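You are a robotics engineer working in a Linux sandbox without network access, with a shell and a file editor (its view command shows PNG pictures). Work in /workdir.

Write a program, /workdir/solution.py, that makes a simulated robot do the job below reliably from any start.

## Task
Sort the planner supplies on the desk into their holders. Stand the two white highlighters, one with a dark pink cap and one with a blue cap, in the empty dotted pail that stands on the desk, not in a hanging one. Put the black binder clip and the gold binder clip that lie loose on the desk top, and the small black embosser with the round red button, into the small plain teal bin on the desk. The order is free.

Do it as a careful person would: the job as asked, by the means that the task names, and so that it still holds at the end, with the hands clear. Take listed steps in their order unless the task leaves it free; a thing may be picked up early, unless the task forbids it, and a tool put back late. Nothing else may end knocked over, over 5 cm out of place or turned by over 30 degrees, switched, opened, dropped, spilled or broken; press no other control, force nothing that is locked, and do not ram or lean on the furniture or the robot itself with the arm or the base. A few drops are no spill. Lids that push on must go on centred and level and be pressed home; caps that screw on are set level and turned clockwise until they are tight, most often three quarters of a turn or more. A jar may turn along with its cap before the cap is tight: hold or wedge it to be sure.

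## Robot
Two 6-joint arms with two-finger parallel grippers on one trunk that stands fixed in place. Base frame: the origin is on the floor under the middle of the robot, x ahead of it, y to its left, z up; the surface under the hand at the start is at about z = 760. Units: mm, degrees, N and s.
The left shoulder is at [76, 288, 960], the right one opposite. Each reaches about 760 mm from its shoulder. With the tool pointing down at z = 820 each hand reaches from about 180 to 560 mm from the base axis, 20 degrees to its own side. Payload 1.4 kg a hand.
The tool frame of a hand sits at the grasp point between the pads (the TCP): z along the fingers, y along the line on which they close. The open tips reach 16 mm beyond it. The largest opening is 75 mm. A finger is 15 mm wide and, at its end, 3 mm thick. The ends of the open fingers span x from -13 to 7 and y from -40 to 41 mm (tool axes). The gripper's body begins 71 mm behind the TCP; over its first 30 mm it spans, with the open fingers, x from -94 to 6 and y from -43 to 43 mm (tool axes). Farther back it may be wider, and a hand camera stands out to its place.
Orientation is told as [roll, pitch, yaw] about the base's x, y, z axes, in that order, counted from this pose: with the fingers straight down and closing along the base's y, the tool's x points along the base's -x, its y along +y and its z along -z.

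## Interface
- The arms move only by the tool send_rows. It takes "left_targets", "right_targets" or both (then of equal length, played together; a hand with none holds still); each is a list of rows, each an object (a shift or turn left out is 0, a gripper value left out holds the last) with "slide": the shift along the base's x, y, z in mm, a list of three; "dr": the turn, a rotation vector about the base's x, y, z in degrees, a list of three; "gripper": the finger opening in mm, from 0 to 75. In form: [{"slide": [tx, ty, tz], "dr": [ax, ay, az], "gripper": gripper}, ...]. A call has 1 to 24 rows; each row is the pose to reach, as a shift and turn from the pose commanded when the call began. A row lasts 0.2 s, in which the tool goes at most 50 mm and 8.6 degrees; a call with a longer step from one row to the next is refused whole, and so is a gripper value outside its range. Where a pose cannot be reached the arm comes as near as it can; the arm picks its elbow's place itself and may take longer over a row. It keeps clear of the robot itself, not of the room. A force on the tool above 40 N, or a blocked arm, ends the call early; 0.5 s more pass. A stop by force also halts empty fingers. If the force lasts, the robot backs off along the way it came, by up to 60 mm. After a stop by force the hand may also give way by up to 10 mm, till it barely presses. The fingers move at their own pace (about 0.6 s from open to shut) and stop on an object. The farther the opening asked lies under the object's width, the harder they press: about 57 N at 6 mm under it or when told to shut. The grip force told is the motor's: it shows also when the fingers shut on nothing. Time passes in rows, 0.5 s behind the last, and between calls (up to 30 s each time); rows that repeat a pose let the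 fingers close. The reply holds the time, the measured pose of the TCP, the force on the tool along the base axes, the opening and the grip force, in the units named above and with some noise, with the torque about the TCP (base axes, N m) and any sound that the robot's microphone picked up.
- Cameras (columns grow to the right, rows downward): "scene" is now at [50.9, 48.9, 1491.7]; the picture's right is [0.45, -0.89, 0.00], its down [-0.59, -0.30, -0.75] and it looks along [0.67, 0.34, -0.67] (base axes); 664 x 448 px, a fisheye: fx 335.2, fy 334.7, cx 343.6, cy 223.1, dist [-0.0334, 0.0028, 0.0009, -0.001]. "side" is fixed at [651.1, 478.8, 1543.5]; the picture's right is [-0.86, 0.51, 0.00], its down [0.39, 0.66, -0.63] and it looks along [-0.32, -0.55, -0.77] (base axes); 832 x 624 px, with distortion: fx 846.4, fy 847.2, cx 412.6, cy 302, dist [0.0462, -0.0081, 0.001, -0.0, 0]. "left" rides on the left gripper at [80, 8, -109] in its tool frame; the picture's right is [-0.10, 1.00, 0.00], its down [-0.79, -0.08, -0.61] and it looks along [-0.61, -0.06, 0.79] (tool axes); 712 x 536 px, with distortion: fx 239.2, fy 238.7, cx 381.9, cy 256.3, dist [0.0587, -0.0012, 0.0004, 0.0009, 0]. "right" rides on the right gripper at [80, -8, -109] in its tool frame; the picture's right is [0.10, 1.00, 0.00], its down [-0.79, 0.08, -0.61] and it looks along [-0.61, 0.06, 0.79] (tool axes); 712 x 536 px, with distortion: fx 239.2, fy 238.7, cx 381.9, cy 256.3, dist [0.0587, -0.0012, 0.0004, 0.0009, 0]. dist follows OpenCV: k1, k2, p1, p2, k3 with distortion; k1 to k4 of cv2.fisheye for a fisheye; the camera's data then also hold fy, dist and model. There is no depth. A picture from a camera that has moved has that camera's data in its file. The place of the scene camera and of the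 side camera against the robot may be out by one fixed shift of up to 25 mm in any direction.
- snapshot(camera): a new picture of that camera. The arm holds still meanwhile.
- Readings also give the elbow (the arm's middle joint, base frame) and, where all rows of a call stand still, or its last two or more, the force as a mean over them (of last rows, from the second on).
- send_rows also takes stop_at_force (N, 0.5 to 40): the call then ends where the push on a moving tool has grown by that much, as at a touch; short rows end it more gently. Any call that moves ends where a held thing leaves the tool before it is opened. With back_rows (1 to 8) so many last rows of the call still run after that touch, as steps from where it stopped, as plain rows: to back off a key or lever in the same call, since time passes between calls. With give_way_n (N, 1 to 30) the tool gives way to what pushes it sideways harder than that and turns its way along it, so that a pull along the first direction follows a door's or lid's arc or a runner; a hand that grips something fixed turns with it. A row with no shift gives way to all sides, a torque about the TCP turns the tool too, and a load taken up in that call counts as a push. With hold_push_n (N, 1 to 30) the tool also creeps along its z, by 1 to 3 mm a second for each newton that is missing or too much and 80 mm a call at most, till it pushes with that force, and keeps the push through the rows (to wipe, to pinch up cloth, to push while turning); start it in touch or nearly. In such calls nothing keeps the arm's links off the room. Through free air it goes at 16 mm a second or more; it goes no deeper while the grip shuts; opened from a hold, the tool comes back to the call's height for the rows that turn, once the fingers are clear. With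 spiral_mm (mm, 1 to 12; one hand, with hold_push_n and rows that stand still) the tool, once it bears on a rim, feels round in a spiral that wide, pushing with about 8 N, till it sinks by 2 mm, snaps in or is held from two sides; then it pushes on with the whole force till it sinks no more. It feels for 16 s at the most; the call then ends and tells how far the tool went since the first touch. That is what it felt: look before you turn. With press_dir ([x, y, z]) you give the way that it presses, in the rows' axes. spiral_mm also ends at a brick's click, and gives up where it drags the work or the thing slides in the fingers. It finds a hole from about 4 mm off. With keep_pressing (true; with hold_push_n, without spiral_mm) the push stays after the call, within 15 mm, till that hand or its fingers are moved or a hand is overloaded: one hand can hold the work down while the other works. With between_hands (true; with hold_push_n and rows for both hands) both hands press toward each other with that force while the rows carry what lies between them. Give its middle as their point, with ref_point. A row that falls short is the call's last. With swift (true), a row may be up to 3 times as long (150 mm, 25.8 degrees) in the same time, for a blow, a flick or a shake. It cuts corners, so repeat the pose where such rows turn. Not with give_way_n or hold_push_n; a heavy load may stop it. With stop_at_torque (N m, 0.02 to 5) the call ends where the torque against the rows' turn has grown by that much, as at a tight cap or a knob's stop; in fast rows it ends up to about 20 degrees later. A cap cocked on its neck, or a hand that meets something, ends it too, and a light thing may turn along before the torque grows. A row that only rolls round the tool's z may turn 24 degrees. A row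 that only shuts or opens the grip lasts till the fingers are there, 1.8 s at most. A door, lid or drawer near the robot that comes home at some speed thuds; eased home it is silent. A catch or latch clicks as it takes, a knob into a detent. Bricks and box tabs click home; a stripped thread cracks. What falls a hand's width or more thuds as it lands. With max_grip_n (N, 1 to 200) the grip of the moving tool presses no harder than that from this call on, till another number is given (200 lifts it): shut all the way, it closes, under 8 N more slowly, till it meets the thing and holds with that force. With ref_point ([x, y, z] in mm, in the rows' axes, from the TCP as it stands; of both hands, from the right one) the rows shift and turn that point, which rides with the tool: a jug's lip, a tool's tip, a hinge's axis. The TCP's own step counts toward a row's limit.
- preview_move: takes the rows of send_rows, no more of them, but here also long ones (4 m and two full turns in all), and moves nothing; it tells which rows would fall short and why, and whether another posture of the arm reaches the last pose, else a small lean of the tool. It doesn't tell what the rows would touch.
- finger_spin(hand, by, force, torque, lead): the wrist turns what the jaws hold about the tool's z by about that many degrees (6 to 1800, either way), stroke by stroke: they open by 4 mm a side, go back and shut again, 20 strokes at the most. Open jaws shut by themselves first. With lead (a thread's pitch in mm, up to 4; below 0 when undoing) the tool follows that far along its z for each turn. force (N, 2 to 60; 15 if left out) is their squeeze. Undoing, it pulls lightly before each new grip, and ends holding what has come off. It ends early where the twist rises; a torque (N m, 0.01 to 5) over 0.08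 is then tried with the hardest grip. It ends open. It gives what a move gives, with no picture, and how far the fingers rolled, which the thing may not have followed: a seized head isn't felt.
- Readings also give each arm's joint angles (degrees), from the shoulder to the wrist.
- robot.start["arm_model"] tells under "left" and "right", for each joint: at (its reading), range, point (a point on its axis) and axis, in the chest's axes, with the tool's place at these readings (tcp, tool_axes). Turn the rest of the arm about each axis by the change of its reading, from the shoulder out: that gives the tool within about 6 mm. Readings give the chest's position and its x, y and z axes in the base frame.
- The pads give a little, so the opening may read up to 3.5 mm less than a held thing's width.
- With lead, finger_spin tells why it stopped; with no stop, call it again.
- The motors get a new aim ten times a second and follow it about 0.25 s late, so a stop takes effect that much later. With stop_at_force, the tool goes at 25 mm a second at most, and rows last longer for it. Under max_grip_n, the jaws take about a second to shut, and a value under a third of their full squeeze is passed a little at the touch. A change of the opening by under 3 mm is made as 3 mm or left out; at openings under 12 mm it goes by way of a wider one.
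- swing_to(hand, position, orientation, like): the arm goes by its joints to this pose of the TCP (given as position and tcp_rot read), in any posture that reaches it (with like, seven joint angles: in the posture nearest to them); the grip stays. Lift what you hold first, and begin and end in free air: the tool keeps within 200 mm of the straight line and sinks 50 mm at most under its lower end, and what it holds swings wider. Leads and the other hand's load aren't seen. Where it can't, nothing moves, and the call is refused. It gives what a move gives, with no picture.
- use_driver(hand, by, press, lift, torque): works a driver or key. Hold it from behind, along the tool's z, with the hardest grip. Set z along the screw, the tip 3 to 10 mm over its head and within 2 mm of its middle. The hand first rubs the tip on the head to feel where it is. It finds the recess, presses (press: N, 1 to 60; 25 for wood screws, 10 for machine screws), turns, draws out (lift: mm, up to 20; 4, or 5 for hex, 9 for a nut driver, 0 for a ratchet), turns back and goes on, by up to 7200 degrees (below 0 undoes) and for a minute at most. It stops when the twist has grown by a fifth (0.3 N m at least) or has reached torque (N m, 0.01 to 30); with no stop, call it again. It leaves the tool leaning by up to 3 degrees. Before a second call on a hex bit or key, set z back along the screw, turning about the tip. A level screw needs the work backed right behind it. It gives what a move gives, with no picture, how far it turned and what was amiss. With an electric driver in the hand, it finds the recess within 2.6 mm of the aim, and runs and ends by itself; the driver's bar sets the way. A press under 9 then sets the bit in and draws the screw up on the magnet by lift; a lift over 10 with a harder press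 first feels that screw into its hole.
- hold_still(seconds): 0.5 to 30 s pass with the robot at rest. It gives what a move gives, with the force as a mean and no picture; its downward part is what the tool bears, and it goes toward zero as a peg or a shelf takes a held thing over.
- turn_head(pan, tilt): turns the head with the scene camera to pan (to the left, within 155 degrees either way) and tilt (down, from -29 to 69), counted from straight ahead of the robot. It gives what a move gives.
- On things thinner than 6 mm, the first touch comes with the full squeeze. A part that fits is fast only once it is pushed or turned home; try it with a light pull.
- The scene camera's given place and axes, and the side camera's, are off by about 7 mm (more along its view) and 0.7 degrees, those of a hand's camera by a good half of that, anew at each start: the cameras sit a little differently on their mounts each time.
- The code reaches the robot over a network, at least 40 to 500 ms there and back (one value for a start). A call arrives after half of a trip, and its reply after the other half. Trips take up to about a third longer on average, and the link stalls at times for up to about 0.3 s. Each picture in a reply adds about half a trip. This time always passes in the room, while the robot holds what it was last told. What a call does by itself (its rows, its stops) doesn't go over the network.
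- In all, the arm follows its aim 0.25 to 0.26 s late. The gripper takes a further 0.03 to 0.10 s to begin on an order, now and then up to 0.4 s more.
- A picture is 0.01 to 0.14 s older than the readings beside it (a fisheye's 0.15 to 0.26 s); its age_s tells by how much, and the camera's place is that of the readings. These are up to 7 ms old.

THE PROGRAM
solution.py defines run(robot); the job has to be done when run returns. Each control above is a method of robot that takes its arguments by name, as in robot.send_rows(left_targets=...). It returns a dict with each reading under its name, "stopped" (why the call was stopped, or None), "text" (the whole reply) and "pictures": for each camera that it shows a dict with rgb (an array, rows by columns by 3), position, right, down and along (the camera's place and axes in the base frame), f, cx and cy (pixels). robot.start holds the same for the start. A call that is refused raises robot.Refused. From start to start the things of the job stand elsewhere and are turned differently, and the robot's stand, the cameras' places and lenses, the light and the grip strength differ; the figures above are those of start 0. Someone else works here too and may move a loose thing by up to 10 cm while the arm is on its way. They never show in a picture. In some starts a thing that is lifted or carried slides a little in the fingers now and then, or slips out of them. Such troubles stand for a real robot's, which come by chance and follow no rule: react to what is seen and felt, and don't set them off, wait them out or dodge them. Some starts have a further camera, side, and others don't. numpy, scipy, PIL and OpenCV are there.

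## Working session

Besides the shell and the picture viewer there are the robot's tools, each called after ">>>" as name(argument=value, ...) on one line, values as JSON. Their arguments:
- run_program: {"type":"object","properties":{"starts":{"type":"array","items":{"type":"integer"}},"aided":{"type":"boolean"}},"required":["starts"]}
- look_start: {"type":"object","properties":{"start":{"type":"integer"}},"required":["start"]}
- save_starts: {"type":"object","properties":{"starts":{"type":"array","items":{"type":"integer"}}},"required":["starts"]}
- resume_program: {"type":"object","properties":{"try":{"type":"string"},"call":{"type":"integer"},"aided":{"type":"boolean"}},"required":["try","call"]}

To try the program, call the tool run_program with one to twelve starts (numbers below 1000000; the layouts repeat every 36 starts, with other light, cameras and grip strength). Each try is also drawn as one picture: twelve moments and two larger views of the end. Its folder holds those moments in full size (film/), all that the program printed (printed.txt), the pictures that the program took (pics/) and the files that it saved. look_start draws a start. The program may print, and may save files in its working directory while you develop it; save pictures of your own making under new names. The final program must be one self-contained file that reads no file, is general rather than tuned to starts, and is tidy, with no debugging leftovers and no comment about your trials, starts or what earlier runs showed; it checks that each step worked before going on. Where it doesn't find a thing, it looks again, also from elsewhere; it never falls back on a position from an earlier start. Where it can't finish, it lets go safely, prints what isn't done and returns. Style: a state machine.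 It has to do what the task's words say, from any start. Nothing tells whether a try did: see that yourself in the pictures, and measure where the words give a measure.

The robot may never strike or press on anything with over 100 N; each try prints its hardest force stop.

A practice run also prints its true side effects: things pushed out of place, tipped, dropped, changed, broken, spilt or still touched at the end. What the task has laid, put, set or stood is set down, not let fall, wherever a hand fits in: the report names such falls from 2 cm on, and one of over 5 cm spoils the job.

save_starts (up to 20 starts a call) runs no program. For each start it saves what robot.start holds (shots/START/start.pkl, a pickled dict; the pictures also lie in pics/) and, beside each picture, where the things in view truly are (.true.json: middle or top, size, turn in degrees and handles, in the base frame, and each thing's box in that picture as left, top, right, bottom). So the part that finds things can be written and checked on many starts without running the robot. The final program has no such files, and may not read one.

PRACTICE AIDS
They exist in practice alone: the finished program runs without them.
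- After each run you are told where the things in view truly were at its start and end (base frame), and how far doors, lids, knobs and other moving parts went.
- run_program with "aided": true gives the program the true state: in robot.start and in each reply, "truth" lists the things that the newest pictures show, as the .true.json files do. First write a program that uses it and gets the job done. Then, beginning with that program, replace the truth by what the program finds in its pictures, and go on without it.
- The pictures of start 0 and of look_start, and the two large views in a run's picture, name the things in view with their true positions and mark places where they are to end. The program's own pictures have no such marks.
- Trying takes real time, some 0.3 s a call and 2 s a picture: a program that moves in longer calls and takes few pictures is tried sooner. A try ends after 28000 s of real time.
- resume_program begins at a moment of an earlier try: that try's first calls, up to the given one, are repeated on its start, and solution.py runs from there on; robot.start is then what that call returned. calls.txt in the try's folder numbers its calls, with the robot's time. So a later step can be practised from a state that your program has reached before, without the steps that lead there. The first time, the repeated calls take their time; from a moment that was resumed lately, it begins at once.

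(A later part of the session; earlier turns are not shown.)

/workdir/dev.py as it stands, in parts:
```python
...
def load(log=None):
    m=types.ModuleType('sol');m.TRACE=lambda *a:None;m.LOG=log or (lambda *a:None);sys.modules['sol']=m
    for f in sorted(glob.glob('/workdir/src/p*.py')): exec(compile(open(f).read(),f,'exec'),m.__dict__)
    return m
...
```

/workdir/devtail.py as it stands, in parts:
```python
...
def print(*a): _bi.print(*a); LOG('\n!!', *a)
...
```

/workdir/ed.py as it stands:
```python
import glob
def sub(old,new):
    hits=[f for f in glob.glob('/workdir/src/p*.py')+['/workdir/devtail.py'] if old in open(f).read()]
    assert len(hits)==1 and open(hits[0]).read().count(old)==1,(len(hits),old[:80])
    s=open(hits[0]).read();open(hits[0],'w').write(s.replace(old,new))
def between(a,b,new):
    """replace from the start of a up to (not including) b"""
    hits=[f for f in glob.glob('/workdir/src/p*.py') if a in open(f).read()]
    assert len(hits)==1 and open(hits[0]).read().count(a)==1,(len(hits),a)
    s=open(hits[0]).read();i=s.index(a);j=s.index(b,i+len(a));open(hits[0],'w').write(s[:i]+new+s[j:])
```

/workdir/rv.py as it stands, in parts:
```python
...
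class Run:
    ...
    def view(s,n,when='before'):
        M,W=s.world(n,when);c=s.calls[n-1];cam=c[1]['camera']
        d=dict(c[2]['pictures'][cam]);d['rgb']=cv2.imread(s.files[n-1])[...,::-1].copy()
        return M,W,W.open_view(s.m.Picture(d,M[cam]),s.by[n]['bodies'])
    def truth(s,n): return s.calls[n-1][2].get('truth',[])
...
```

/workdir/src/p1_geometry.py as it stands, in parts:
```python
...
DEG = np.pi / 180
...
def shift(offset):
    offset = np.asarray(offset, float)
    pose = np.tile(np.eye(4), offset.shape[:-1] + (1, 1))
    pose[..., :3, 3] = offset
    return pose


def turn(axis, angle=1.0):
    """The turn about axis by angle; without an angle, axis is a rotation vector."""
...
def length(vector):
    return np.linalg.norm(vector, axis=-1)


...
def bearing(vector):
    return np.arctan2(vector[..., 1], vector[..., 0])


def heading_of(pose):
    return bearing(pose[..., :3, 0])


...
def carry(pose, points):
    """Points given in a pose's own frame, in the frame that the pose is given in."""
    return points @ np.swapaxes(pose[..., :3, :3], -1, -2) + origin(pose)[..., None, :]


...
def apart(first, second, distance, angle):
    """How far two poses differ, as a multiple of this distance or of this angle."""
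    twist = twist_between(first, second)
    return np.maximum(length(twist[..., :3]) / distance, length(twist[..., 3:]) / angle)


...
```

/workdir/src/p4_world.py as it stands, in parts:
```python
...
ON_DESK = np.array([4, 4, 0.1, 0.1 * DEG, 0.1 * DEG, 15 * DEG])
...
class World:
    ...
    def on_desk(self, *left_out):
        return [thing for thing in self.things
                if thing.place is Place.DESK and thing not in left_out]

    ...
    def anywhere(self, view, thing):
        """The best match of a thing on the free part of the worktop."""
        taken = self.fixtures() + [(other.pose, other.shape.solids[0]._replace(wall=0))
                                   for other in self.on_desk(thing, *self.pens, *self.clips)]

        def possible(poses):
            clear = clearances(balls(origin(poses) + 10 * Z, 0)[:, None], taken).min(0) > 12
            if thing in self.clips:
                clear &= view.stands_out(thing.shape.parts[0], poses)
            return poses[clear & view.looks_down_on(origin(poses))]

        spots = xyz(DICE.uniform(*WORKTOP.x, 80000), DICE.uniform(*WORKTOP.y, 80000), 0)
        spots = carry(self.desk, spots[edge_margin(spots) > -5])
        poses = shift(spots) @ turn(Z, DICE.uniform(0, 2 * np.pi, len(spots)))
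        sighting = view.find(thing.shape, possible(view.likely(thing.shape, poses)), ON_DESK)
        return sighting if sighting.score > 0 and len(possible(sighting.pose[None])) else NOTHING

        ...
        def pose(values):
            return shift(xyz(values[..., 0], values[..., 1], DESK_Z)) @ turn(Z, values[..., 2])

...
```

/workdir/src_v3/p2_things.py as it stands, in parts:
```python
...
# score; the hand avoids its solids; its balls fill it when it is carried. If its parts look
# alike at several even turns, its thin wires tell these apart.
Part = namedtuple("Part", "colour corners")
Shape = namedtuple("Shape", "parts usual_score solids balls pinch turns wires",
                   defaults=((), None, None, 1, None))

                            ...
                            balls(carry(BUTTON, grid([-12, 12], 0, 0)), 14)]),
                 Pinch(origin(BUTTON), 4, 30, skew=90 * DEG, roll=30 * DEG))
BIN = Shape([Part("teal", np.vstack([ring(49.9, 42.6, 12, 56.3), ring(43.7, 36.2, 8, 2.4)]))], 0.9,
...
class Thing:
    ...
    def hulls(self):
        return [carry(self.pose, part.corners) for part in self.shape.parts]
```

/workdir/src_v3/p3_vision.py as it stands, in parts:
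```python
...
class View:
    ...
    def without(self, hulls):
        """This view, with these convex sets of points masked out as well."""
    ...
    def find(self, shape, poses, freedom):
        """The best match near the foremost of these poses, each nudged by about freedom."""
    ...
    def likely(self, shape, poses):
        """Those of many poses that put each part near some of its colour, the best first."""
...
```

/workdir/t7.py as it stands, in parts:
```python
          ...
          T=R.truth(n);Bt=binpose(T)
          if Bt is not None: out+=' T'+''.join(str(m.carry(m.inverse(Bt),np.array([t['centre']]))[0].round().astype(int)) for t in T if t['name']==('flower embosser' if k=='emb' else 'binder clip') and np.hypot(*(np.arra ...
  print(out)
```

```bash
cd /workdir && python3 - <<'E'
from ed import *
sub('''    return bearing(pose[..., :3, 0])
''','''    """How a pose is turned about the vertical, whichever of its axes points up."""
    return bearing(pose[..., :3, 0] + pose[..., :3, 2])
''')
sub('''its thin wires tell these apart.
''','''its thin wires tell these apart. After a fall it may lie toppled.
''')
sub('''balls pinch turns wires",
                   defaults=((), None, None, 1, None))''','''balls pinch turns wires toppled",
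                   defaults=((), None, None, 1, None, ()))''')
sub('''skew=90 * DEG, roll=30 * DEG))''','''skew=90 * DEG, roll=30 * DEG),
                 toppled=[shift(height * Z) @ turn(axis, way * 92 * DEG)
                          for axis, height in ((X, 22), (Y, 27)) for way in (1, -1)])''')
sub('''        sighting = view.find(thing.shape, possible(view.likely(thing.shape, poses)), ON_DESK)
''','''        rests = [np.eye(4), *(() if thing.held is None else thing.shape.toppled)]
        candidates = [possible(view.likely(thing.shape, poses @ rest)) for rest in rests]
        sighting = max((view.find(thing.shape, each, ON_DESK) for each in candidates),
                       key=lambda each: each.score)
''')
E
cat > t10.py <<'E'
from rv import *
m=load()
for r,a,b in(('34',136,200),('35',111,175),('30',120,150)):
    R=Run('013_start'+r,m);out=r
    for n in sorted(R.by):
        if a<=n<=b and R.by[n]['before']['things'][4][0]!='HAND':
            M,W,v=R.view(n,'after');t=W.embosser;t.held=np.eye(4);v=v.without([h for o in W.on_desk(t) for h in o.hulls()]);s=W.anywhere(v,t)
            e=[u for u in R.truth(n) if u['name']=='flower embosser']
            if s.score and e: out+=f"\n {n} {s.score:.2f} tilt {np.degrees(np.arccos(s.pose[2,2])):.0f}/{e[0]['tilt']} x{s.pose[2,0]:.0f} err {m.length(m.carry(s.pose,np.array([[0,0,10.]]))[0]-e[0]['centre']):.0f} yaw {(m.bearing(s.pose[:3,0])/m.DEG-e[0]['yaw']+180)%360-180:.0f}"
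    print(out.replace('\n',' |'))
E
OMP_NUM_THREADS=1 python3 t10.py
```

```text
34 | 136 1.25 tilt 92/90 x-0 err 8 yaw 3 | 138 1.05 tilt 92/90 x0 err 8 yaw 1 | 140 0.90 tilt 92/90 x0 err 7 yaw 1 | 143 1.20 tilt 92/90 x0 err 5 yaw -4 | 147 0.84 tilt 92/90 x0 err 4 yaw -0 | 148 1.24 tilt 92/90 x-0 err 8 yaw 5 | 151 1.27 tilt 92/90 x-0 err 8 yaw 2 | 153 1.03 tilt 92/90 x0 err 7 yaw 0 | 155 0.91 tilt 92/90 x0 err 7 yaw 2 | 158 1.20 tilt 92/90 x0 err 5 yaw -4 | 162 1.21 tilt 92/90 x-0 err 7 yaw -0 | 163 1.18 tilt 92/90 x-0 err 8 yaw 6 | 165 1.24 tilt 92/90 x0 err 8 yaw 2 | 167 1.10 tilt 92/90 x0 err 8 yaw -1 | 168 1.19 tilt 92/90 x-0 err 7 yaw 4 | 171 1.25 tilt 92/90 x-0 err 8 yaw 2 | 173 1.05 tilt 92/90 x-0 err 7 yaw 1 | 175 0.88 tilt 92/90 x0 err 7 yaw 2 | 178 1.22 tilt 92/90 x0 err 6 yaw -4 | 180 0.39 tilt 92/90 x0 err 304 yaw -37 | 183 1.03 tilt 92/90 x0 err 7 yaw 1 | 185 0.96 tilt 92/90 x0 err 6 yaw 1 | 187 0.88 tilt 92/90 x-0 err 16 yaw -146 | 189 1.11 tilt 92/90 x-0 err 5 yaw -0 | 190 0.99 tilt 92/90 x-1 err 13 yaw -84 | 194 1.06 tilt 92/90 x0 err 6 yaw 0 | 195 0.88 tilt 92/90 x-0 err 7 yaw 0 | 198 0.84 tilt 92/93 x1 err 6 yaw 92
35 | 111 1.24 tilt 0/0 x-0 err 9 yaw -0 | 114 1.05 tilt 0/0 x0 err 9 yaw 0 | 119 1.12 tilt 0/0 x-0 err 10 yaw 1 | 122 1.19 tilt 0/0 x-0 err 9 yaw 1 | 126 1.12 tilt 0/0 x0 err 9 yaw 1 | 131 1.09 tilt 0/0 x-0 err 9 yaw 1 | 139 1.23 tilt 92/96 x0 err 7 yaw -1 | 141 0.88 tilt 92/96 x1 err 12 yaw -89 | 143 0.84 tilt 92/96 x0 err 11 yaw 2 | 146 0.79 tilt 92/96 x-0 err 6 yaw 1 | 148 0.82 tilt 92/96 x-0 err 7 yaw -155 | 151 1.08 tilt 92/96 x0 err 7 yaw -0 | 153 0.89 tilt 92/96 x1 err 11 yaw -90 | 155 0.95 tilt 92/96 x1 err 16 yaw -80 | 157 0.82 tilt 92/96 x0 err 15 yaw 3 | 159 1.12 tilt 92/96 x0 err 6 yaw -1 | 161 0.36 tilt 92/96 x0 err 185 yaw -153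 | 165 0.66 tilt 0/96 x0 err 41 yaw 36 | 167 0.75 tilt 92/96 x-0 err 4 yaw 2 | 170 1.16 tilt 92/96 x-0 err 6 yaw -2 | 172 0.79 tilt 92/96 x0 err 6 yaw 180 | 174 0.38 tilt 92/96 x-1 err 181 yaw -112
30 | 120 1.07 tilt 0/0 x0 err 2 yaw 0 | 124 0.76 tilt 0/0 x0 err 1 yaw 1 | 136 1.25 tilt 0/0 x-0 err 3 yaw -1 | 139 1.20 tilt 0/0 x-0 err 2 yaw 0 | 143 1.15 tilt 0/0 x0 err 4 yaw 1 | 146 0.89 tilt 0/0 x-0 err 3 yaw 1
```

```bash
cd /workdir && ls && wc -l src/*.py && cat build.py droptail.py devtail.py
```

```text
a.txt
base.py
base2.py
build.py
cal1.py
cal2.py
cal3.py
col.py
crop.py
dev.py
devtail.py
droptail.py
ed.py
err.py
ev.py
geo.py
kin.py
lag.py
lay.py
lg.py
mont.py
ov1.py
ov2.py
p_a.txt
p_b.txt
ph.py
pics
runs
rv.py
sfm.py
shape1.pkl
shape1.py
shots
solution.py
src
src_v1
src_v2
src_v3
start0
t1.py
t10.py
t2.py
t3.py
t4.py
t5.py
t6.py
t7.py
t8.py
t9.py
tmp.py
tmp2.py
tt.py
v
zoom.py
  263 src/p1_geometry.py
  153 src/p2_things.py
  208 src/p3_vision.py
  293 src/p4_world.py
  268 src/p5_plan.py
  463 src/p6_job.py
 1648 total
import glob,re,sys
s=''.join(open(f).read() for f in sorted(glob.glob('/workdir/src/p*.py')))
if sys.argv[1:]==['final']: s=re.sub(r'(?m)^ *(TRACE|LOG)\(.*\n','',s)
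else: s+=open('/workdir/devtail.py').read()
compile(s,'solution.py','exec');open('/workdir/solution.py','w').write(s);print(s.count('\n'),'lines')

# ---- practice hook: lets each thing go once on its way
_send, _dropped, _rng = Arm.send, set(), np.random.default_rng()
_follow = Arm.follow
def _follow2(self, way, pace, gap=None):
    if self.load and pace > 20 and self.load.name not in _dropped:
        _dropped.add(self.load.name)
        _follow(self, way[:int(_rng.integers(3, 16))], pace, gap)
        print('drop', self.load.name, origin(self.tool() @ self.load.held).round())
        _send(self, np.array([self.commanded] * 2), self.gap() + 5)
        _send(self, np.array([self.commanded] * 2), 0)
    _follow(self, way, pace, gap)
Arm.follow = _follow2


# ---- development recorder
import pickle as _pk, time as _tm, traceback as _tb, builtins as _bi
np.set_printoptions(precision=1, suppress=True, linewidth=200)
_OUT, _CALLS, _SNAP, _PEND = [], [], [], []
def LOG(*a): _OUT.append(' '.join(np.array2string(x,precision=2) if isinstance(x,np.ndarray) else str(x) for x in a))
def print(*a): _bi.print(*a); LOG('\n!!', *a)
def _flush():
    if _PEND:
        j, v, before, bodies, k = _PEND.pop(); _SNAP.append(dict(k=k, before=before, after=_state(j), bodies=bodies, camera=v.picture.camera()))
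def _state(j):
    w = j.world
    return _pk.loads(_pk.dumps(dict(errors=[x.errors for x in w.models], cov=w.covariance, desk=w.desk, colours=[w.desk_colours.get(x) for x in w.models], gaps=[a.gap() for a in j.arms],
        things=[(t.place.name, t.pose, t.held, t.turn_votes) for t in w.things])))
def TRACE(k, t, *a):
    out = _OUT.append; n = t.name[:5].strip() if t else 'tips'
    if k == 'score': out(f' {n} {a[0].score:.2f}' + (f'/{a[1].score:.2f}' if a[1].pose is not None else ''))
    if k == 'chi' and a[0] > 12: out(f'({a[0]:.0f})')
    if k == 'inside': out(f' inside:{n} {a[0].score:.2f}')
    if k == 'held': out(f' held:{n} {a[1]:.2f}>{a[0].score:.2f} {twist_between(t.held, a[0].pose) / [1, 1, 1, DEG, DEG, DEG]}')
    if k == 'view':
        j = a[0]; out(f'\n  pic {len(_CALLS)} {_CALLS[-1][1]["camera"]}:')
        _PEND.append((j, a[1], _state(j), np.vstack([e.model.body(e.joints(), hand_balls(e.gap())) for e in j.arms]), len(_CALLS) - 1))
    if k == 'sent':
        r = a[0]; out(f'\n    {len(_CALLS)} {r.name[0]} t{r.reading["time"]:.0f} n{a[1]} at{origin(r.tool())} lag{origin(r.read_pose()) - origin(r.commanded)} F{np.round(r.reading[r.name + "_wrist_force"]).astype(int)} g{r.gap()}')
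        extra = [f'{x}: {y}' for x, y in r.reading.items() if not x.startswith(('stops so far', 'left_', 'right_', 'chest', 'head', 'time', 'text', 'pictures', 'truth')) and 'allow' not in x and y]
        if extra: out(' ## ' + '; '.join(extra))
    if k == 'glide': out(f' err{origin(a[0].tool()) - origin(a[1])}')
class _Rec:
    def __init__(s, r): s.r, s.start, s.Refused = r, r.start, r.Refused
    def __getattr__(s, name):
        def f(**kw):
            _flush(); rep = getattr(s.r, name)(**kw)
            _CALLS.append((name, kw, {k: ({c: {x: y for x, y in p.items() if x != 'rgb'} for c, p in v.items()} if k == 'pictures' else v) for k, v in rep.items()})); return rep
        return f
def run(robot):
    t0, c0 = _tm.time(), _tm.process_time()
    try: Job(_Rec(robot)).run()
    except Exception: print(_tb.format_exc()[-900:])
    finally:
        _flush(); print(f'real {_tm.time() - t0:.0f} cpu {_tm.process_time() - c0:.0f} calls {len(_CALLS)} pics {len(_SNAP)}')
        open('dev.txt', 'w').write(''.join(_OUT) + '\n')
        st = dict(robot.start); st['pictures'] = {c: {x: y for x, y in p.items() if x != 'rgb'} for c, p in st['pictures'].items()}
        _pk.dump((st, _CALLS, _SNAP), open('dev.pkl', 'wb'))
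```

```bash
cd /workdir && cat src/p1_geometry.py src/p2_things.py src/p3_vision.py
```

```text
"""Sort the planner supplies: highlighters into the pail, clips and embosser into the bin.

Things are found by fitting the outlines of their known shapes to the pictures. The same
outlines calibrate the arms and cameras while the job goes on. Grips, set-downs and ways are
planned against a model of the desk, and a state machine (class Job) checks every step.

Lengths are in mm, angles in radians, and poses are 4 x 4 matrices, alone or in batches.
"""

import enum
from collections import Counter, namedtuple
from operator import itemgetter

import cv2
import numpy as np
from scipy.ndimage import gaussian_filter1d, map_coordinates
from scipy.spatial.transform import Rotation
from scipy.special import softmax

DEG = np.pi / 180
DESK_Z = 760.0
X, Y, Z = np.eye(3)
DOWN = np.diag([-1.0, 1, -1, 1])
DICE = np.random.default_rng(0)


# ---------------------------------------------------------------------------- geometry

def shift(offset):
    offset = np.asarray(offset, float)
    pose = np.tile(np.eye(4), offset.shape[:-1] + (1, 1))
    pose[..., :3, 3] = offset
    return pose


def turn(axis, angle=1.0):
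    """The turn about axis by angle; without an angle, axis is a rotation vector."""
    vector = np.asarray(axis, float) * np.asarray(angle, float)[..., None]
    pose = shift(np.zeros(vector.shape))
    matrices = Rotation.from_rotvec(vector.reshape(-1, 3)).as_matrix()
    pose[..., :3, :3] = matrices.reshape(vector.shape + (3,))
    return pose


def tipped(direction):
    """The least turn that takes Z to this direction."""
    return turn(unit(np.cross(Z, direction)), np.arccos(direction[..., 2].clip(-1, 1)))


def xyz(x, y, z):
    return np.stack(np.broadcast_arrays(x, y, z), -1).astype(float)


def grid(xs, ys, zs):
    return xyz(*np.meshgrid(xs, ys, zs)).reshape(-1, 3)


def origin(pose):
    return pose[..., :3, 3]


def inverse(pose):
    return np.linalg.inv(pose)


def length(vector):
    return np.linalg.norm(vector, axis=-1)


def unit(vector):
    return vector / (length(vector)[..., None] + 1e-9)


def bearing(vector):
    return np.arctan2(vector[..., 1], vector[..., 0])


def heading_of(pose):
    """How a pose is turned about the vertical, whichever of its axes points up."""
    return bearing(pose[..., :3, 0] + pose[..., :3, 2])


def ramp(value, zero_at, one_at):
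    return np.clip((value - zero_at) / (one_at - zero_at), 0, 1)


def excess(value, limit):
    return np.maximum(value - limit, 0)


def carry(pose, points):
    """Points given in a pose's own frame, in the frame that the pose is given in."""
    return points @ np.swapaxes(pose[..., :3, :3], -1, -2) + origin(pose)[..., None, :]


def balls(centres, radius):
    """Rows of x, y, z and radius."""
    centres = np.reshape(centres, (-1, 3))
    return np.c_[centres, np.full(len(centres), radius)].astype(float)


def carry_balls(pose, rows):
    centres = carry(pose, rows[..., :3])
    return np.concatenate([centres, 0 * centres[..., :1] + rows[..., 3:]], -1)


def bottom(rows):
    return (rows[..., 2] - rows[..., 3]).min(-1)


def nudged(pose, twist):
    """The pose shifted by twist[:3] and turned about its own origin by twist[3:]."""
    moved = turn(twist[..., 3:]) @ pose
    moved[..., :3, 3] = origin(pose) + twist[..., :3]
    return moved


def twist_between(start, end):
    rotation = end[..., :3, :3] @ np.swapaxes(start[..., :3, :3], -1, -2)
    return np.concatenate([origin(end) - origin(start),
                           Rotation.from_matrix(rotation).as_rotvec()], -1)


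def apart(first, second, distance, angle):
    """How far two poses differ, as a multiple of this distance or of this angle."""
    twist = twist_between(first, second)
    return np.maximum(length(twist[..., :3]) / distance, length(twist[..., 3:]) / angle)


def cheapest(cost, ranges, draws, rounds, seeds=(), enough=-np.inf):
    """The values within ranges with the least batched cost: random draws, then bred further."""
    low, high = np.array(ranges, float).T
    values = np.vstack([*seeds, DICE.uniform(low, high, (draws, len(low)))])
    costs = cost(values)
    for scale in np.geomspace(0.15, 0.015, rounds):
        if costs.min() <= enough:
            break
        best = np.argsort(costs)[:16]
        parent, first, second = values[DICE.choice(best, (3, 128))]
        noise = DICE.normal(size=parent.shape) * (DICE.random(parent.shape) < 0.5)
        steps = 0.8 * (first - second) + scale * noise * (high - low)
        children = np.clip(parent + DICE.random((len(parent), 1)) * steps, low, high)
        values, costs = np.vstack([values[best], children]), np.r_[costs[best], cost(children)]
    return values[costs.argmin()], costs.min()


# ---------------------------------------------------------------------------- the robot's build

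# Rows of balls that fill a finger: their z, the x of the rearmost, their radius and number.
FINGER = np.vstack([balls(grid(np.linspace(back, 7 - radius, count), radius, z), radius)
                    for z, back, radius, count in (
                        (14, -2, 2, 2), (8, -8, 2.5, 3), (2, -12, 3, 3), (-5, -17, 3.8, 4),
                        (-13, -23, 4.8, 4), (-24, -31, 7, 4), (-38, -44, 10.5, 4),
                        (-56, -84, 15, 5))])
PALM = np.vstack([balls(grid([-80, -44, -8], [-29, 0, 29], -76), 18),
                  balls(grid(-44, 0, [-105, -135, -165]), 33),
                  balls(grid([0, 25, 50], 0, -120), 11), balls(grid(89, [-6, 6], -120), 25)])
LINKS = {1: balls(grid(0, 0, [170, 264]), 52),
         2: balls(grid([50, 100, 150, 200], 0, 55), 40),
         3: balls([[0, 0, 0], [35, 0, 50], [74, 0, 68]], 42)}


def hand_balls(gap):
    """Balls that fill the hand at this opening, in the tool frame."""
    gap = np.asarray(gap, float)[..., None, None]
    finger = FINGER + gap * [0, 0.5, 0, 0]
    return np.concatenate([finger, finger * [1, -1, 1, 1], PALM + 0 * gap], -2)


class HeadModel:
    """The errors in the told place of the head camera."""

    spread = np.repeat([12, 0.8 * DEG], 3)
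    drift = np.repeat([0.2, 0.02 * DEG], 3)

    def __init__(self):
        self.errors = np.zeros(6)

    def frames(self, told, errors):
        """The camera's carrier in the base frame, and the camera on its carrier."""
        carrier = shift(errors[..., :3]) @ told @ turn(errors[..., 3:])
        return carrier, shift(0 * errors[..., :3])


class ArmModel:
    """An arm's kinematics, and the errors of its joints, its foot and its camera's mount."""

    spread = np.repeat([1 * DEG, 3 * DEG, 10, 4, 0.3 * DEG], 3)
    drift = np.repeat([0.07 * DEG, 0.2 * DEG, 0.8, 0.05, 0], 3)
    axes = (Z, Y, Y, Y, Z, X)
    links = ((20, 0, 0), (0, 0, 264), (245, 0, 60), (74, 0, 0), (0, 0, 0), (166.3, 0, -44))
    tool_turn = turn(Y, 90 * DEG)
    lowest = np.array([-140, -84, -60, -85, -85, -115]) * DEG
    highest = np.array([140, 114, 72, 85, 85, 115]) * DEG
    sag_per_lever = np.array([0, 0.001, 0.0017, 0.003, 0.008, 0]) * DEG

    def __init__(self, side, mount):
        self.foot = np.array([60.0, 300.0 * side, 960.0])
        self.parked = np.array([80 * side, -30, 45, 15, 0, 0]) * DEG
        self.mount = mount
        self.errors = np.zeros(15)

    def chain(self, joints):
        """The frames after each of the six joints, and the tool's, as the motors read them."""
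        frames, frame = [], shift(self.foot)
        for index, (axis, link) in enumerate(zip(self.axes, self.links)):
            frames.append(frame @ turn(axis, joints[..., index]))
            frame = frames[-1] @ shift(link)
        return np.array(frames + [frame @ self.tool_turn])

    def solve(self, tool):
        """Joints for a read tool pose, elbow up, and by how many mm it is out of reach."""
        flange = tool @ inverse(shift(self.links[5]) @ self.tool_turn)
        wrist = origin(flange) - self.foot
        swing = bearing(wrist)
        local = turn(Z, -swing) @ flange
        pitch = np.arctan2(-local[..., 2, 0], local[..., 0, 0])
        yaw = np.arcsin(np.clip(local[..., 1, 0], -1, 1))
        roll = np.arctan2(-local[..., 1, 2], local[..., 1, 1])
        out = length(wrist[..., :2]) - self.links[0][0] - self.links[3][0] * np.cos(pitch)
        up = wrist[..., 2] + self.links[3][0] * np.sin(pitch)
        upper, fore, span = length(self.links[1]), length(self.links[2]), np.hypot(out, up)
        lift = np.arccos(np.clip((upper**2 + span**2 - fore**2) / (2 * upper * span), -1, 1))
        bend = np.arccos(np.clip((upper**2 + fore**2 - span**2) / (2 * upper * fore), -1, 1))
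        shoulder = np.pi / 2 - np.arctan2(up, out) - lift
        elbow = np.pi / 2 + np.arctan2(self.links[2][2], self.links[2][0]) - bend
        joints = np.stack([swing, shoulder, elbow, pitch - shoulder - elbow, yaw, roll], -1)
        return joints, excess(span, upper + fore)

    def sag(self, joints):
        frames = self.chain(joints)
        weight_at = origin(frames[5]) + 70 * frames[5][..., :3, 0]
        levers = [(np.cross(weight_at - origin(frame), -Z) * (frame[..., :3, :3] @ axis)).sum(-1)
                  for frame, axis in zip(frames, self.axes)]
        return np.stack(levers, -1) * self.sag_per_lever

    def true_chain(self, joints, errors):
        """Where the frames really are when the motors read these joints."""
        return shift(errors[..., 6:9]) @ self.chain(joints + self.sag(joints) + errors[..., :6])

    def joints_for(self, tool):
        """What the motors must read for the tool to be really here, and the mm out of reach."""
        bent, short = self.solve(shift(-self.errors[6:9]) @ tool)
        bent = bent - self.errors[:6]
        return bent - self.sag(bent), short

    def overreach(self, joints):
        """By how many degrees the worst joint is out of its range; below 0 within it."""
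        return np.maximum(self.lowest - joints, joints - self.highest).max(-1) / DEG

    def frames(self, told, errors):
        """The tool in the base frame and the camera on the tool, for a told camera pose."""
        joints = self.solve(told @ inverse(self.mount))[0]
        mount = shift(errors[..., 9:12]) @ self.mount @ turn(errors[..., 12:])
        return self.true_chain(joints, errors)[-1], mount

    def body(self, joints, *riders):
        """Balls that fill the arm, and the balls that ride with its tool, in the base frame."""
        frames = self.true_chain(joints, self.errors)
        return np.concatenate([carry_balls(frames[index], rows) for index, rows in LINKS.items()]
                              + [carry_balls(frames[-1], rows) for rows in riders], -2)


# ---------------------------------------------------------------------------- the things

def corner_distance(first, second):
    inside = np.minimum(np.maximum(first, second), 0)
    return inside + np.sqrt(excess(first, 0) ** 2 + excess(second, 0) ** 2)


class Solid(namedtuple("Solid", "x y z corner taper wall", defaults=(0, 0, 0))):
    """An upright box over three ranges; it may have round corners, narrow down and be hollow."""

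    def distance(self, points):
        x, y, z = np.moveaxis(points, -1, 0)
        dx, dy, dz = (np.maximum(low - value, value - high)
                      for value, (low, high) in zip((x, y, z), self))
        out = corner_distance(dx + self.corner, dy + self.corner) - self.corner
        out = out + self.taper * excess(self.z[1], z)
        return corner_distance(np.maximum(out, -out - self.wall) if self.wall else out, dz)


class Arch(namedtuple("Arch", "x y z")):
    """A wire bent to a half ellipse that spans three ranges."""

    def points(self, angles):
        return xyz(self.x[1] * np.cos(angles), 0, self.z[0] + np.ptp(self.z) * np.sin(angles))

    def distance(self, points):
        rise = excess(points[..., 2], self.z[0]) / np.ptp(self.z)
        nearest = self.points(np.arctan2(rise, points[..., 0] / self.x[1]))
        return length(points - nearest) - self.y[1]


def ring(half_x, half_y, corner, z, count=32):
    angle = (np.arange(count) + 0.5) * 2 * np.pi / count
    cos, sin = np.cos(angle), np.sin(angle)
    return xyz(np.sign(cos) * (half_x - corner) + corner * cos,
               np.sign(sin) * (half_y - corner) + corner * sin, z)


def lathe(profile, count=40):
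    return np.vstack([ring(radius, radius, radius, z, count) for z, radius in profile])


def globe(count):
    latitudes = np.linspace(-1.5, 1.5, count // 2 + 1)
    return lathe(zip(np.sin(latitudes), np.cos(latitudes)), count)


# A shape's frame lies on the desk under it. The cameras see its convex parts, with a usual
# score; the hand avoids its solids; its balls fill it when it is carried. If its parts look
# alike at several even turns, its thin wires tell these apart. After a fall it may lie toppled.
Part = namedtuple("Part", "colour corners")
Shape = namedtuple("Shape", "parts usual_score solids balls pinch turns wires toppled",
                   defaults=((), None, None, 1, None, ()))

# The fingers close on a point of the shape, which may slide along its x, with their place this
# far beyond the TCP. The hand faces the shape's x turned by facing, give or take skew and roll.
Pinch = namedtuple("Pinch", "point beyond force slide facing skew roll",
                   defaults=(0, 0, 0, 15 * DEG))


def highlighter(cap_colour):
    lying = shift(6.5 * Z) @ turn(Y, 90 * DEG)
    cap = carry(lying, lathe([(-67.5, 4), (-63, 6), (-20.5, 6)], 12))
    barrel = carry(lying, lathe([(-20.5, 5.6), (40, 5.6), (67.5, 4.4)], 12))
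    return Shape([Part(cap_colour, cap), Part("white", barrel)], 0.7,
                 [Solid((-68, 68), (-6.5, 6.5), (0, 13))],
                 balls(grid(np.linspace(-61.5, 61.5, 12), 0, 6.5), 6.5),
                 Pinch(6.5 * Z, 10, 45, slide=56))


def binder_clip(colour):
    ends = [-12.3, 12.3]
    body = np.vstack([grid(ends, -5.5, [0, 15.5]), grid(ends, 8.3, 7.7)])
    levers = np.linspace(grid([-4.5, 4.5], -10, [2, 13]), grid([-4.5, 4.5], -22, [2, 13]), 8, axis=1)
    return Shape([Part(colour, body)], 0.75, [Solid((-12.5, 12.5), (-22, 8), (0, 16))],
                 balls([*grid([-6, 6], 1, 7.7), *grid(0, [-8, -16], 7.7)], 7.7),
                 Pinch(7.7 * Z, 9, 30, facing=90 * DEG), turns=2, wires=levers)


def fingertips(gap):
    tip = np.array([[7, 0, 15], [7, 3, 15], [7, 0, -14], [7, 8, -14], [-3, 0, 13], [-20, 0, -7]])
    return Shape([Part("dark", (tip + gap / 2 * Y) * [1, side, 1]) for side in (1, -1)], 0.8)


BUTTON = shift([4, 0, 43.5]) @ turn(Y, 20 * DEG)
EMBOSSER = Shape([Part("red", carry(BUTTON, globe(20) * [24.5, 17, 11])),
                  Part("dark", grid([-26, 26], [-21.3, 21.3], [0, 16.4]))], 0.65,
                 [Solid((-27, 28), (-22, 22), (0, 57))],
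                 np.vstack([balls(grid([-21, -7, 7, 21], [-16, 0, 16], 7), 7),
                            balls(carry(BUTTON, grid([-12, 12], 0, 0)), 14)]),
                 Pinch(origin(BUTTON), 4, 30, skew=90 * DEG, roll=30 * DEG),
                 toppled=[shift(height * Z) @ turn(axis, way * 92 * DEG)
                          for axis, height in ((X, 22), (Y, 27)) for way in (1, -1)])
BIN = Shape([Part("teal", np.vstack([ring(49.9, 42.6, 12, 56.3), ring(43.7, 36.2, 8, 2.4)]))], 0.9,
            [Solid((-50, 50), (-42.7, 42.7), (0, 60), 12, 0.11, 3)])
HANDLE = Arch((-51, 51), (-2, 2), (97, 168))
PAIL = Shape([Part("teal", lathe([(0, 36), (106, 50)]))], 0.58,
             [Solid((-50, 50), (-50, 50), (0, 110), 50, 0.125, 4), HANDLE],
             np.array([[0, 0, 15, 39], [0, 0, 85, 50]]), Pinch(166 * Z, 4, 15),
             turns=120, wires=HANDLE.points(np.linspace(0.25, np.pi - 0.25, 40))[None])
PLANT = Shape([Part("white", lathe([(0, 42), (84, 45.7)])),
               Part("dark", lathe([(84, 38), (120, 22)]))], 0.45,
              [Solid((-47, 47), (-47, 47), (0, 86), 47), Solid((-38, 38), (-38, 38), (0, 135), 38)])
TAPE = Shape([Part("pink", lathe([(0, 22), (15, 22)]))], 0.5,
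             [Solid((-23, 23), (-23, 23), (0, 15), 23)])
HOLDER_FLOOR = 4.0
PAIL_REST = np.array([41, 0, 108])  # where the middle of a pen that leans on the rim passes it

# The desk's frame lies on its top at the bend of its front edge, with x pointing to the hutch.
DESK_EDGE = np.array([[0, -700, 0], [0, 0, 0], [-147, 77, 0]])
INWARD = np.cross(unit(np.diff(DESK_EDGE, axis=0)), Z)
WORKTOP = Solid((-110, 385), (-560, 330), (-30, 0))
FURNITURE = {"hutch": Solid((374, 900), (-1200, 900), (0, 255)),
             "organiser": Solid((374, 900), (-1200, -125), (0, 450)),
             "drawer pull": Solid((346, 400), (170, 285), (135, 195)),
             "foil press": Solid((148, 345), (-925, -370), (0, 68), 15)}
ROBOT_PLATE = Solid((-300, 160), (-410, 410), (0, 905))
ROBOT_STAND = [ROBOT_PLATE, Solid((-80, 70), (-60, 60), (0, 1600), 50),
               *(Solid((5, 115), (y - 55, y + 55), (0, 1000), 55) for y in (-300, 300))]


def edge_margin(points):
    """How far points in the desk's frame lie inside its front edge."""
    return (points @ INWARD.T).max(-1)


class Place(enum.Enum):
    UNKNOWN = enum.auto()
    DESK = enum.auto()
    HAND = enum.auto()
    RELEASED = enum.auto()  # let go in its holder, and not seen since
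    HOLDER = enum.auto()


class Thing:
    """A thing: its shape, its holder, and its pose in the base frame and, held, in the tool's."""

    spread = np.array([30, 30, 0.5, 0.3 * DEG, 0.3 * DEG, 20 * DEG])
    drift = np.array([0.2, 0.2, 0, 0, 0, 0.3 * DEG])

    def __init__(self, name, shape, holder=None):
        self.name, self.shape, self.holder = name, shape, holder
        self.place, self.pose = Place.UNKNOWN, np.eye(4)
        self.held = None
        self.turn_votes = np.zeros(shape.turns)

    def missing(self):
        return self.place in (Place.UNKNOWN, Place.RELEASED)

    def hulls(self):
        return [carry(self.pose, part.corners) for part in self.shape.parts]


# ---------------------------------------------------------------------------- pictures

# For each colour, the mix of red, green and blue that falls off at the edge of such a part.
EDGE_MIXES = {"teal": (-1, 1, 0), "red": (1, -1, 0), "pink": (1, -1, 0), "blue": (-1, 0, 1),
              "white": (-0.5, -0.5, 1), "gold": (1, 0, -1), "dark": (-0.3, -0.3, -0.3),
              "pale": (0.3, 0.3, 0.3)}

# After a twist t of the pose, the outline misses the edges by slopes @ t - misses sigmas.
Sighting = namedtuple("Sighting", "pose score slopes misses")
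NOTHING = Sighting(None, 0, None, None)


def sample(image, pixels, order=1):
    return map_coordinates(image, [pixels[..., 1], pixels[..., 0]], order=order)


def told_pose(data):
    left, _, right = np.linalg.svd(np.array([data["right"], data["down"], data["along"]]).T)
    pose = shift(data["position"])
    pose[:3, :3] = left @ right
    return pose


class Picture:
    """A camera's picture, with maps of how well each pixel fits each of the things' colours."""

    def __init__(self, data, model):
        self.data, self.model, self.told = data, model, told_pose(data)
        self.rgb = cv2.GaussianBlur(np.asarray(data["rgb"], np.float32), (0, 0), 0.6)
        self.colours, self.edges, self.shade = {}, {}, None

    def frames(self):
        return self.model.frames(self.told, self.model.errors)

    def camera(self):
        return np.matmul(*self.frames())

    def balance(self, desk_colour):
        """Makes the maps, with all colours taken relative to that of the desk."""
        rgb = self.rgb / desk_colour
        red, green, blue = np.moveaxis(np.log(rgb + 0.06), -1, 0)
        light, redness, blueness = rgb.mean(-1), red - green, blue - green
        colours = {"teal": ramp(redness, -0.15, -0.4) * ramp(blueness, 0.6, 0.35),
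                   "blue": ramp(blueness, 0.35, 0.7) * ramp(redness, 0.2, 0),
                   "pink": ramp(redness, 0.25, 0.65) * ramp(blueness, -0.35, -0.1),
                   "red": ramp(redness, 0.7, 1.2) * ramp(blueness, 0.7, 0.4),
                   "gold": ramp(blueness, -0.25, -0.6) * ramp(redness, 1.0, 0.7)}
        colours = {name: fit * ramp(light, 0.05, 0.12) for name, fit in colours.items()}
        plain = 1 - np.max(list(colours.values()), 0)
        colours["white"] = plain * ramp(blueness - 0.15 * light, -0.08, 0.1) * ramp(light, 0.2, 0.4)
        colours["dark"] = plain * ramp(light, 0.45, 0.18)
        self.colours, self.shade = colours, np.log(light + 0.1)
        colours["pale"] = plain * ramp(self.shade - cv2.GaussianBlur(self.shade, (0, 0), 6), 0, 0.25)
        self.edges = {name: rgb @ np.float32(mix) for name, mix in EDGE_MIXES.items()}

    def project(self, points):
        """Pixels for points in the camera's frame."""
        data, dist = self.data, self.data["dist"]
        x, y, z = np.moveaxis(points, -1, 0)
        off_axis = np.sqrt(x * x + y * y) + 1e-9
        if data["model"] == "fisheye":
            angle = np.arctan2(off_axis, z)
            scale = angle * np.polyval([*dist[::-1], 1], angle**2) / off_axis
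            u, v = x * scale, y * scale
        else:
            z = np.maximum(z, off_axis / 3)
            x, y, square = x / z, y / z, (off_axis / z) ** 2
            scale = np.polyval([dist[4], dist[1], dist[0], 1], square)
            scale = scale + 2 * (dist[2] * y + dist[3] * x)
            u, v = x * scale + dist[3] * square, y * scale + dist[2] * square
        return np.stack([data["f"] * u + data["cx"], data["fy"] * v + data["cy"]], -1)


class View:
    """A picture as taken from a camera pose, with a mask of where nothing is in the way."""

    def __init__(self, picture, camera, mask=None):
        self.picture, self.camera = picture, camera
        self.mask = np.ones(picture.rgb.shape[:2], np.uint8) if mask is None else mask

    def project(self, points):
        return self.picture.project((points - origin(self.camera)) @ self.camera[:3, :3])

    def pixels_per_mm(self, points):
        return self.picture.data["f"] / length(points - origin(self.camera))

    def without(self, hulls):
        """This view, with these convex sets of points masked out as well."""
        mask = self.mask.copy()
        for points in hulls:
            if (points.mean(0) - origin(self.camera)) @ self.camera[:3, 2] > 30:
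                polygon = cv2.convexHull(self.project(points).round().astype(np.int32))
                cv2.fillConvexPoly(mask, polygon, 0)
                cv2.polylines(mask, [polygon], True, 0, 3)
        return View(self.picture, self.camera, mask)

    def shows(self, points):
        return sample(self.mask, self.project(points), order=0) > 0

    def outline(self, part, poses, count=24, facets=20):
        """Points evenly spread round a part's outline, with their pixels and outward normals."""
        corners = carry(poses, part.corners)
        pixels = self.project(corners)
        angle = np.linspace(0, 2 * np.pi, facets + 1)
        each = np.arange(len(poses))[:, None]
        outermost = (np.c_[np.cos(angle), np.sin(angle)] @ pixels.swapaxes(1, 2)).argmax(-1)
        polygon, sides = corners[each, outermost], np.diff(pixels[each, outermost], axis=1)
        spans = length(sides) + 1e-9
        ends = spans.cumsum(1)
        stations = (np.arange(count) + 0.5) / count * ends[:, -1:]
        side = (ends[:, None] < stations[..., None]).sum(-1)
        back = ((ends[each, side] - stations) / spans[each, side])[..., None]
        points = back * polygon[each, side] + (1 - back) * polygon[each, side + 1]
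        return points, self.project(points), unit(sides)[each, side][..., ::-1] * [1, -1]

    def shares_shown(self, shape, pose):
        return np.array([self.shows(self.outline(part, pose[None])[0]).mean()
                         for part in shape.parts])

    def looks_down_on(self, points):
        return unit(origin(self.camera) - points)[..., 2] > np.sin(22 * DEG)

    def score(self, shape, poses):
        """How much more of its colours a shape has within its outline than around; usually 1."""
        total, weight = 0, 0.15 * len(shape.parts)
        for part in shape.parts:
            _, pixels, normals = self.outline(part, poses)
            outward = pixels - pixels.mean(1, keepdims=True)
            offsets = [-0.4 * outward, -1.3 * normals, 1.7 * normals, 2.5 * normals + 0.3 * outward]
            fits = sample(self.picture.colours[part.colour], pixels + np.array(offsets))
            shown = sample(self.mask, pixels, order=0)
            total = total + (np.tensordot([0.5, 0.5, -0.5, -0.7], fits, 1) * shown).mean(1)
            weight = weight + shown.mean(1)
        return 1.15 * total / weight / shape.usual_score

    def find(self, shape, poses, freedom):
        """The best match near the foremost of these poses, each nudged by about freedom."""
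        if len(poses) == 0:
            return NOTHING
        for scale in (1, 0.7, 0.4, 0.2):
            best = poses[np.argsort(-self.score(shape, poses[:2000]))[:10]]
            steps = scale * freedom * DICE.normal(size=(150, 6))
            poses = np.concatenate([best, nudged(DICE.choice(best, len(steps)), steps)])
        return self.fit(shape, poses[self.score(shape, poses).argmax()], freedom)

    def likely(self, shape, poses):
        """Those of many poses that put each part near some of its colour, the best first."""
        if len(poses) == 0:
            return poses
        total = 0
        for part in shape.parts:
            middles = carry(poses, part.corners.mean(0)[None])[:, 0]
            blur = 0.7 * part.corners.std(0).min() * np.median(self.pixels_per_mm(middles))
            colour = cv2.GaussianBlur(self.picture.colours[part.colour] * self.mask, (0, 0), blur)
            fits = sample(colour, self.project(middles))
            total = total + np.minimum(fits, 0.4 if part is shape.parts[0] else 0.15)
        order = np.argsort(-total, kind="stable")
        return poses[order[total[order] > 0.14]]

    def stands_out(self, part, poses):
        """Whether a small part is in full view, with none of its colour on the desk around it."""
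        around = carry(poses, ring(27, 27, 27, 5))
        clutter = sample(self.picture.colours[part.colour] * self.mask, self.project(around))
        return (clutter.mean(-1) < 0.055) & (self.shows(carry(poses, part.corners)).mean(-1) > 0.85)

    def edge_misses(self, part, pose, reach):
        """Rows of how a twist shifts an outline's point, and how far off the nearest edge is."""
        points, pixels, normals = (item[0] for item in self.outline(part, pose[None], 48, 120))
        offsets = np.arange(-reach - 1, reach + 1.01, 0.2)
        crossings = pixels[:, None] + offsets[:, None] * normals[:, None]
        profiles = sample(self.picture.edges[part.colour], crossings)
        falls = -5 * gaussian_filter1d(profiles, 4, order=1)
        misses, strength = offsets[falls.argmax(1)], falls.max(1)
        usable = sample(self.mask, crossings, order=0).all(1)
        usable &= (abs(misses) < reach - 0.5) & (strength > 0.02)
        moved = carry(nudged(pose, 1e-4 * np.eye(6)) @ inverse(pose), points)
        slopes = ((self.project(moved) - pixels) * normals).sum(-1).T / 1e-4
        noise = 0.3 + 0.4 * self.pixels_per_mm(points) + 0.02 / strength.clip(0.02)
        return (np.c_[slopes, misses] / noise[:, None])[usable]

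    def fit(self, shape, pose, freedom):
        """Draws the shape's outline onto the nearest edges of its colours."""
        step, total = np.zeros(6), np.zeros(6)
        for reach in (4, 3.5, 3, 3):
            pose = nudged(pose, step)
            rows = np.vstack([self.edge_misses(part, pose, reach) for part in shape.parts])
            step = np.zeros(6)
            for _ in range(3):
                weighted = rows / np.sqrt(5 + 5 * (rows[:, :6] @ step - rows[:, 6]) ** 2)[:, None]
                slopes, misses = weighted[:, :6], weighted[:, 6]
                step = np.linalg.solve(slopes.T @ slopes + np.diag(freedom**-2),
                                       slopes.T @ misses - total * freedom**-2)
            total += step
        reduced = np.linalg.qr(np.vstack([weighted, np.zeros((7, 7))]), mode="r")[:6]
        return Sighting(pose, self.score(shape, pose[None])[0], reduced[:, :6], reduced[:, 6])

    def wire_scores(self, wires):
        """How much more clearly than usual a thin line runs along each of these curves."""
        pixels = self.project(wires)
        normals = unit(np.gradient(pixels, axis=-2))[..., ::-1] * [1, -1]
        across = (1.5 + 2 * self.pixels_per_mm(wires)[..., None]) * normals
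        shades = sample(self.picture.shade, pixels + np.multiply.outer(np.arange(-5, 6) / 3, across))
        left, middle, right = shades[:-6], shades[3:-3], shades[6:]
        ridges = (abs(2 * middle - left - right) - abs(left - right)).max(0).clip(0, 0.5)
        shown = self.shows(wires) * (1 - sample(self.picture.colours["teal"], pixels))
        return ((ridges - (ridges * shown).sum() / (shown.sum() + 1)) * shown).mean(-1)
```

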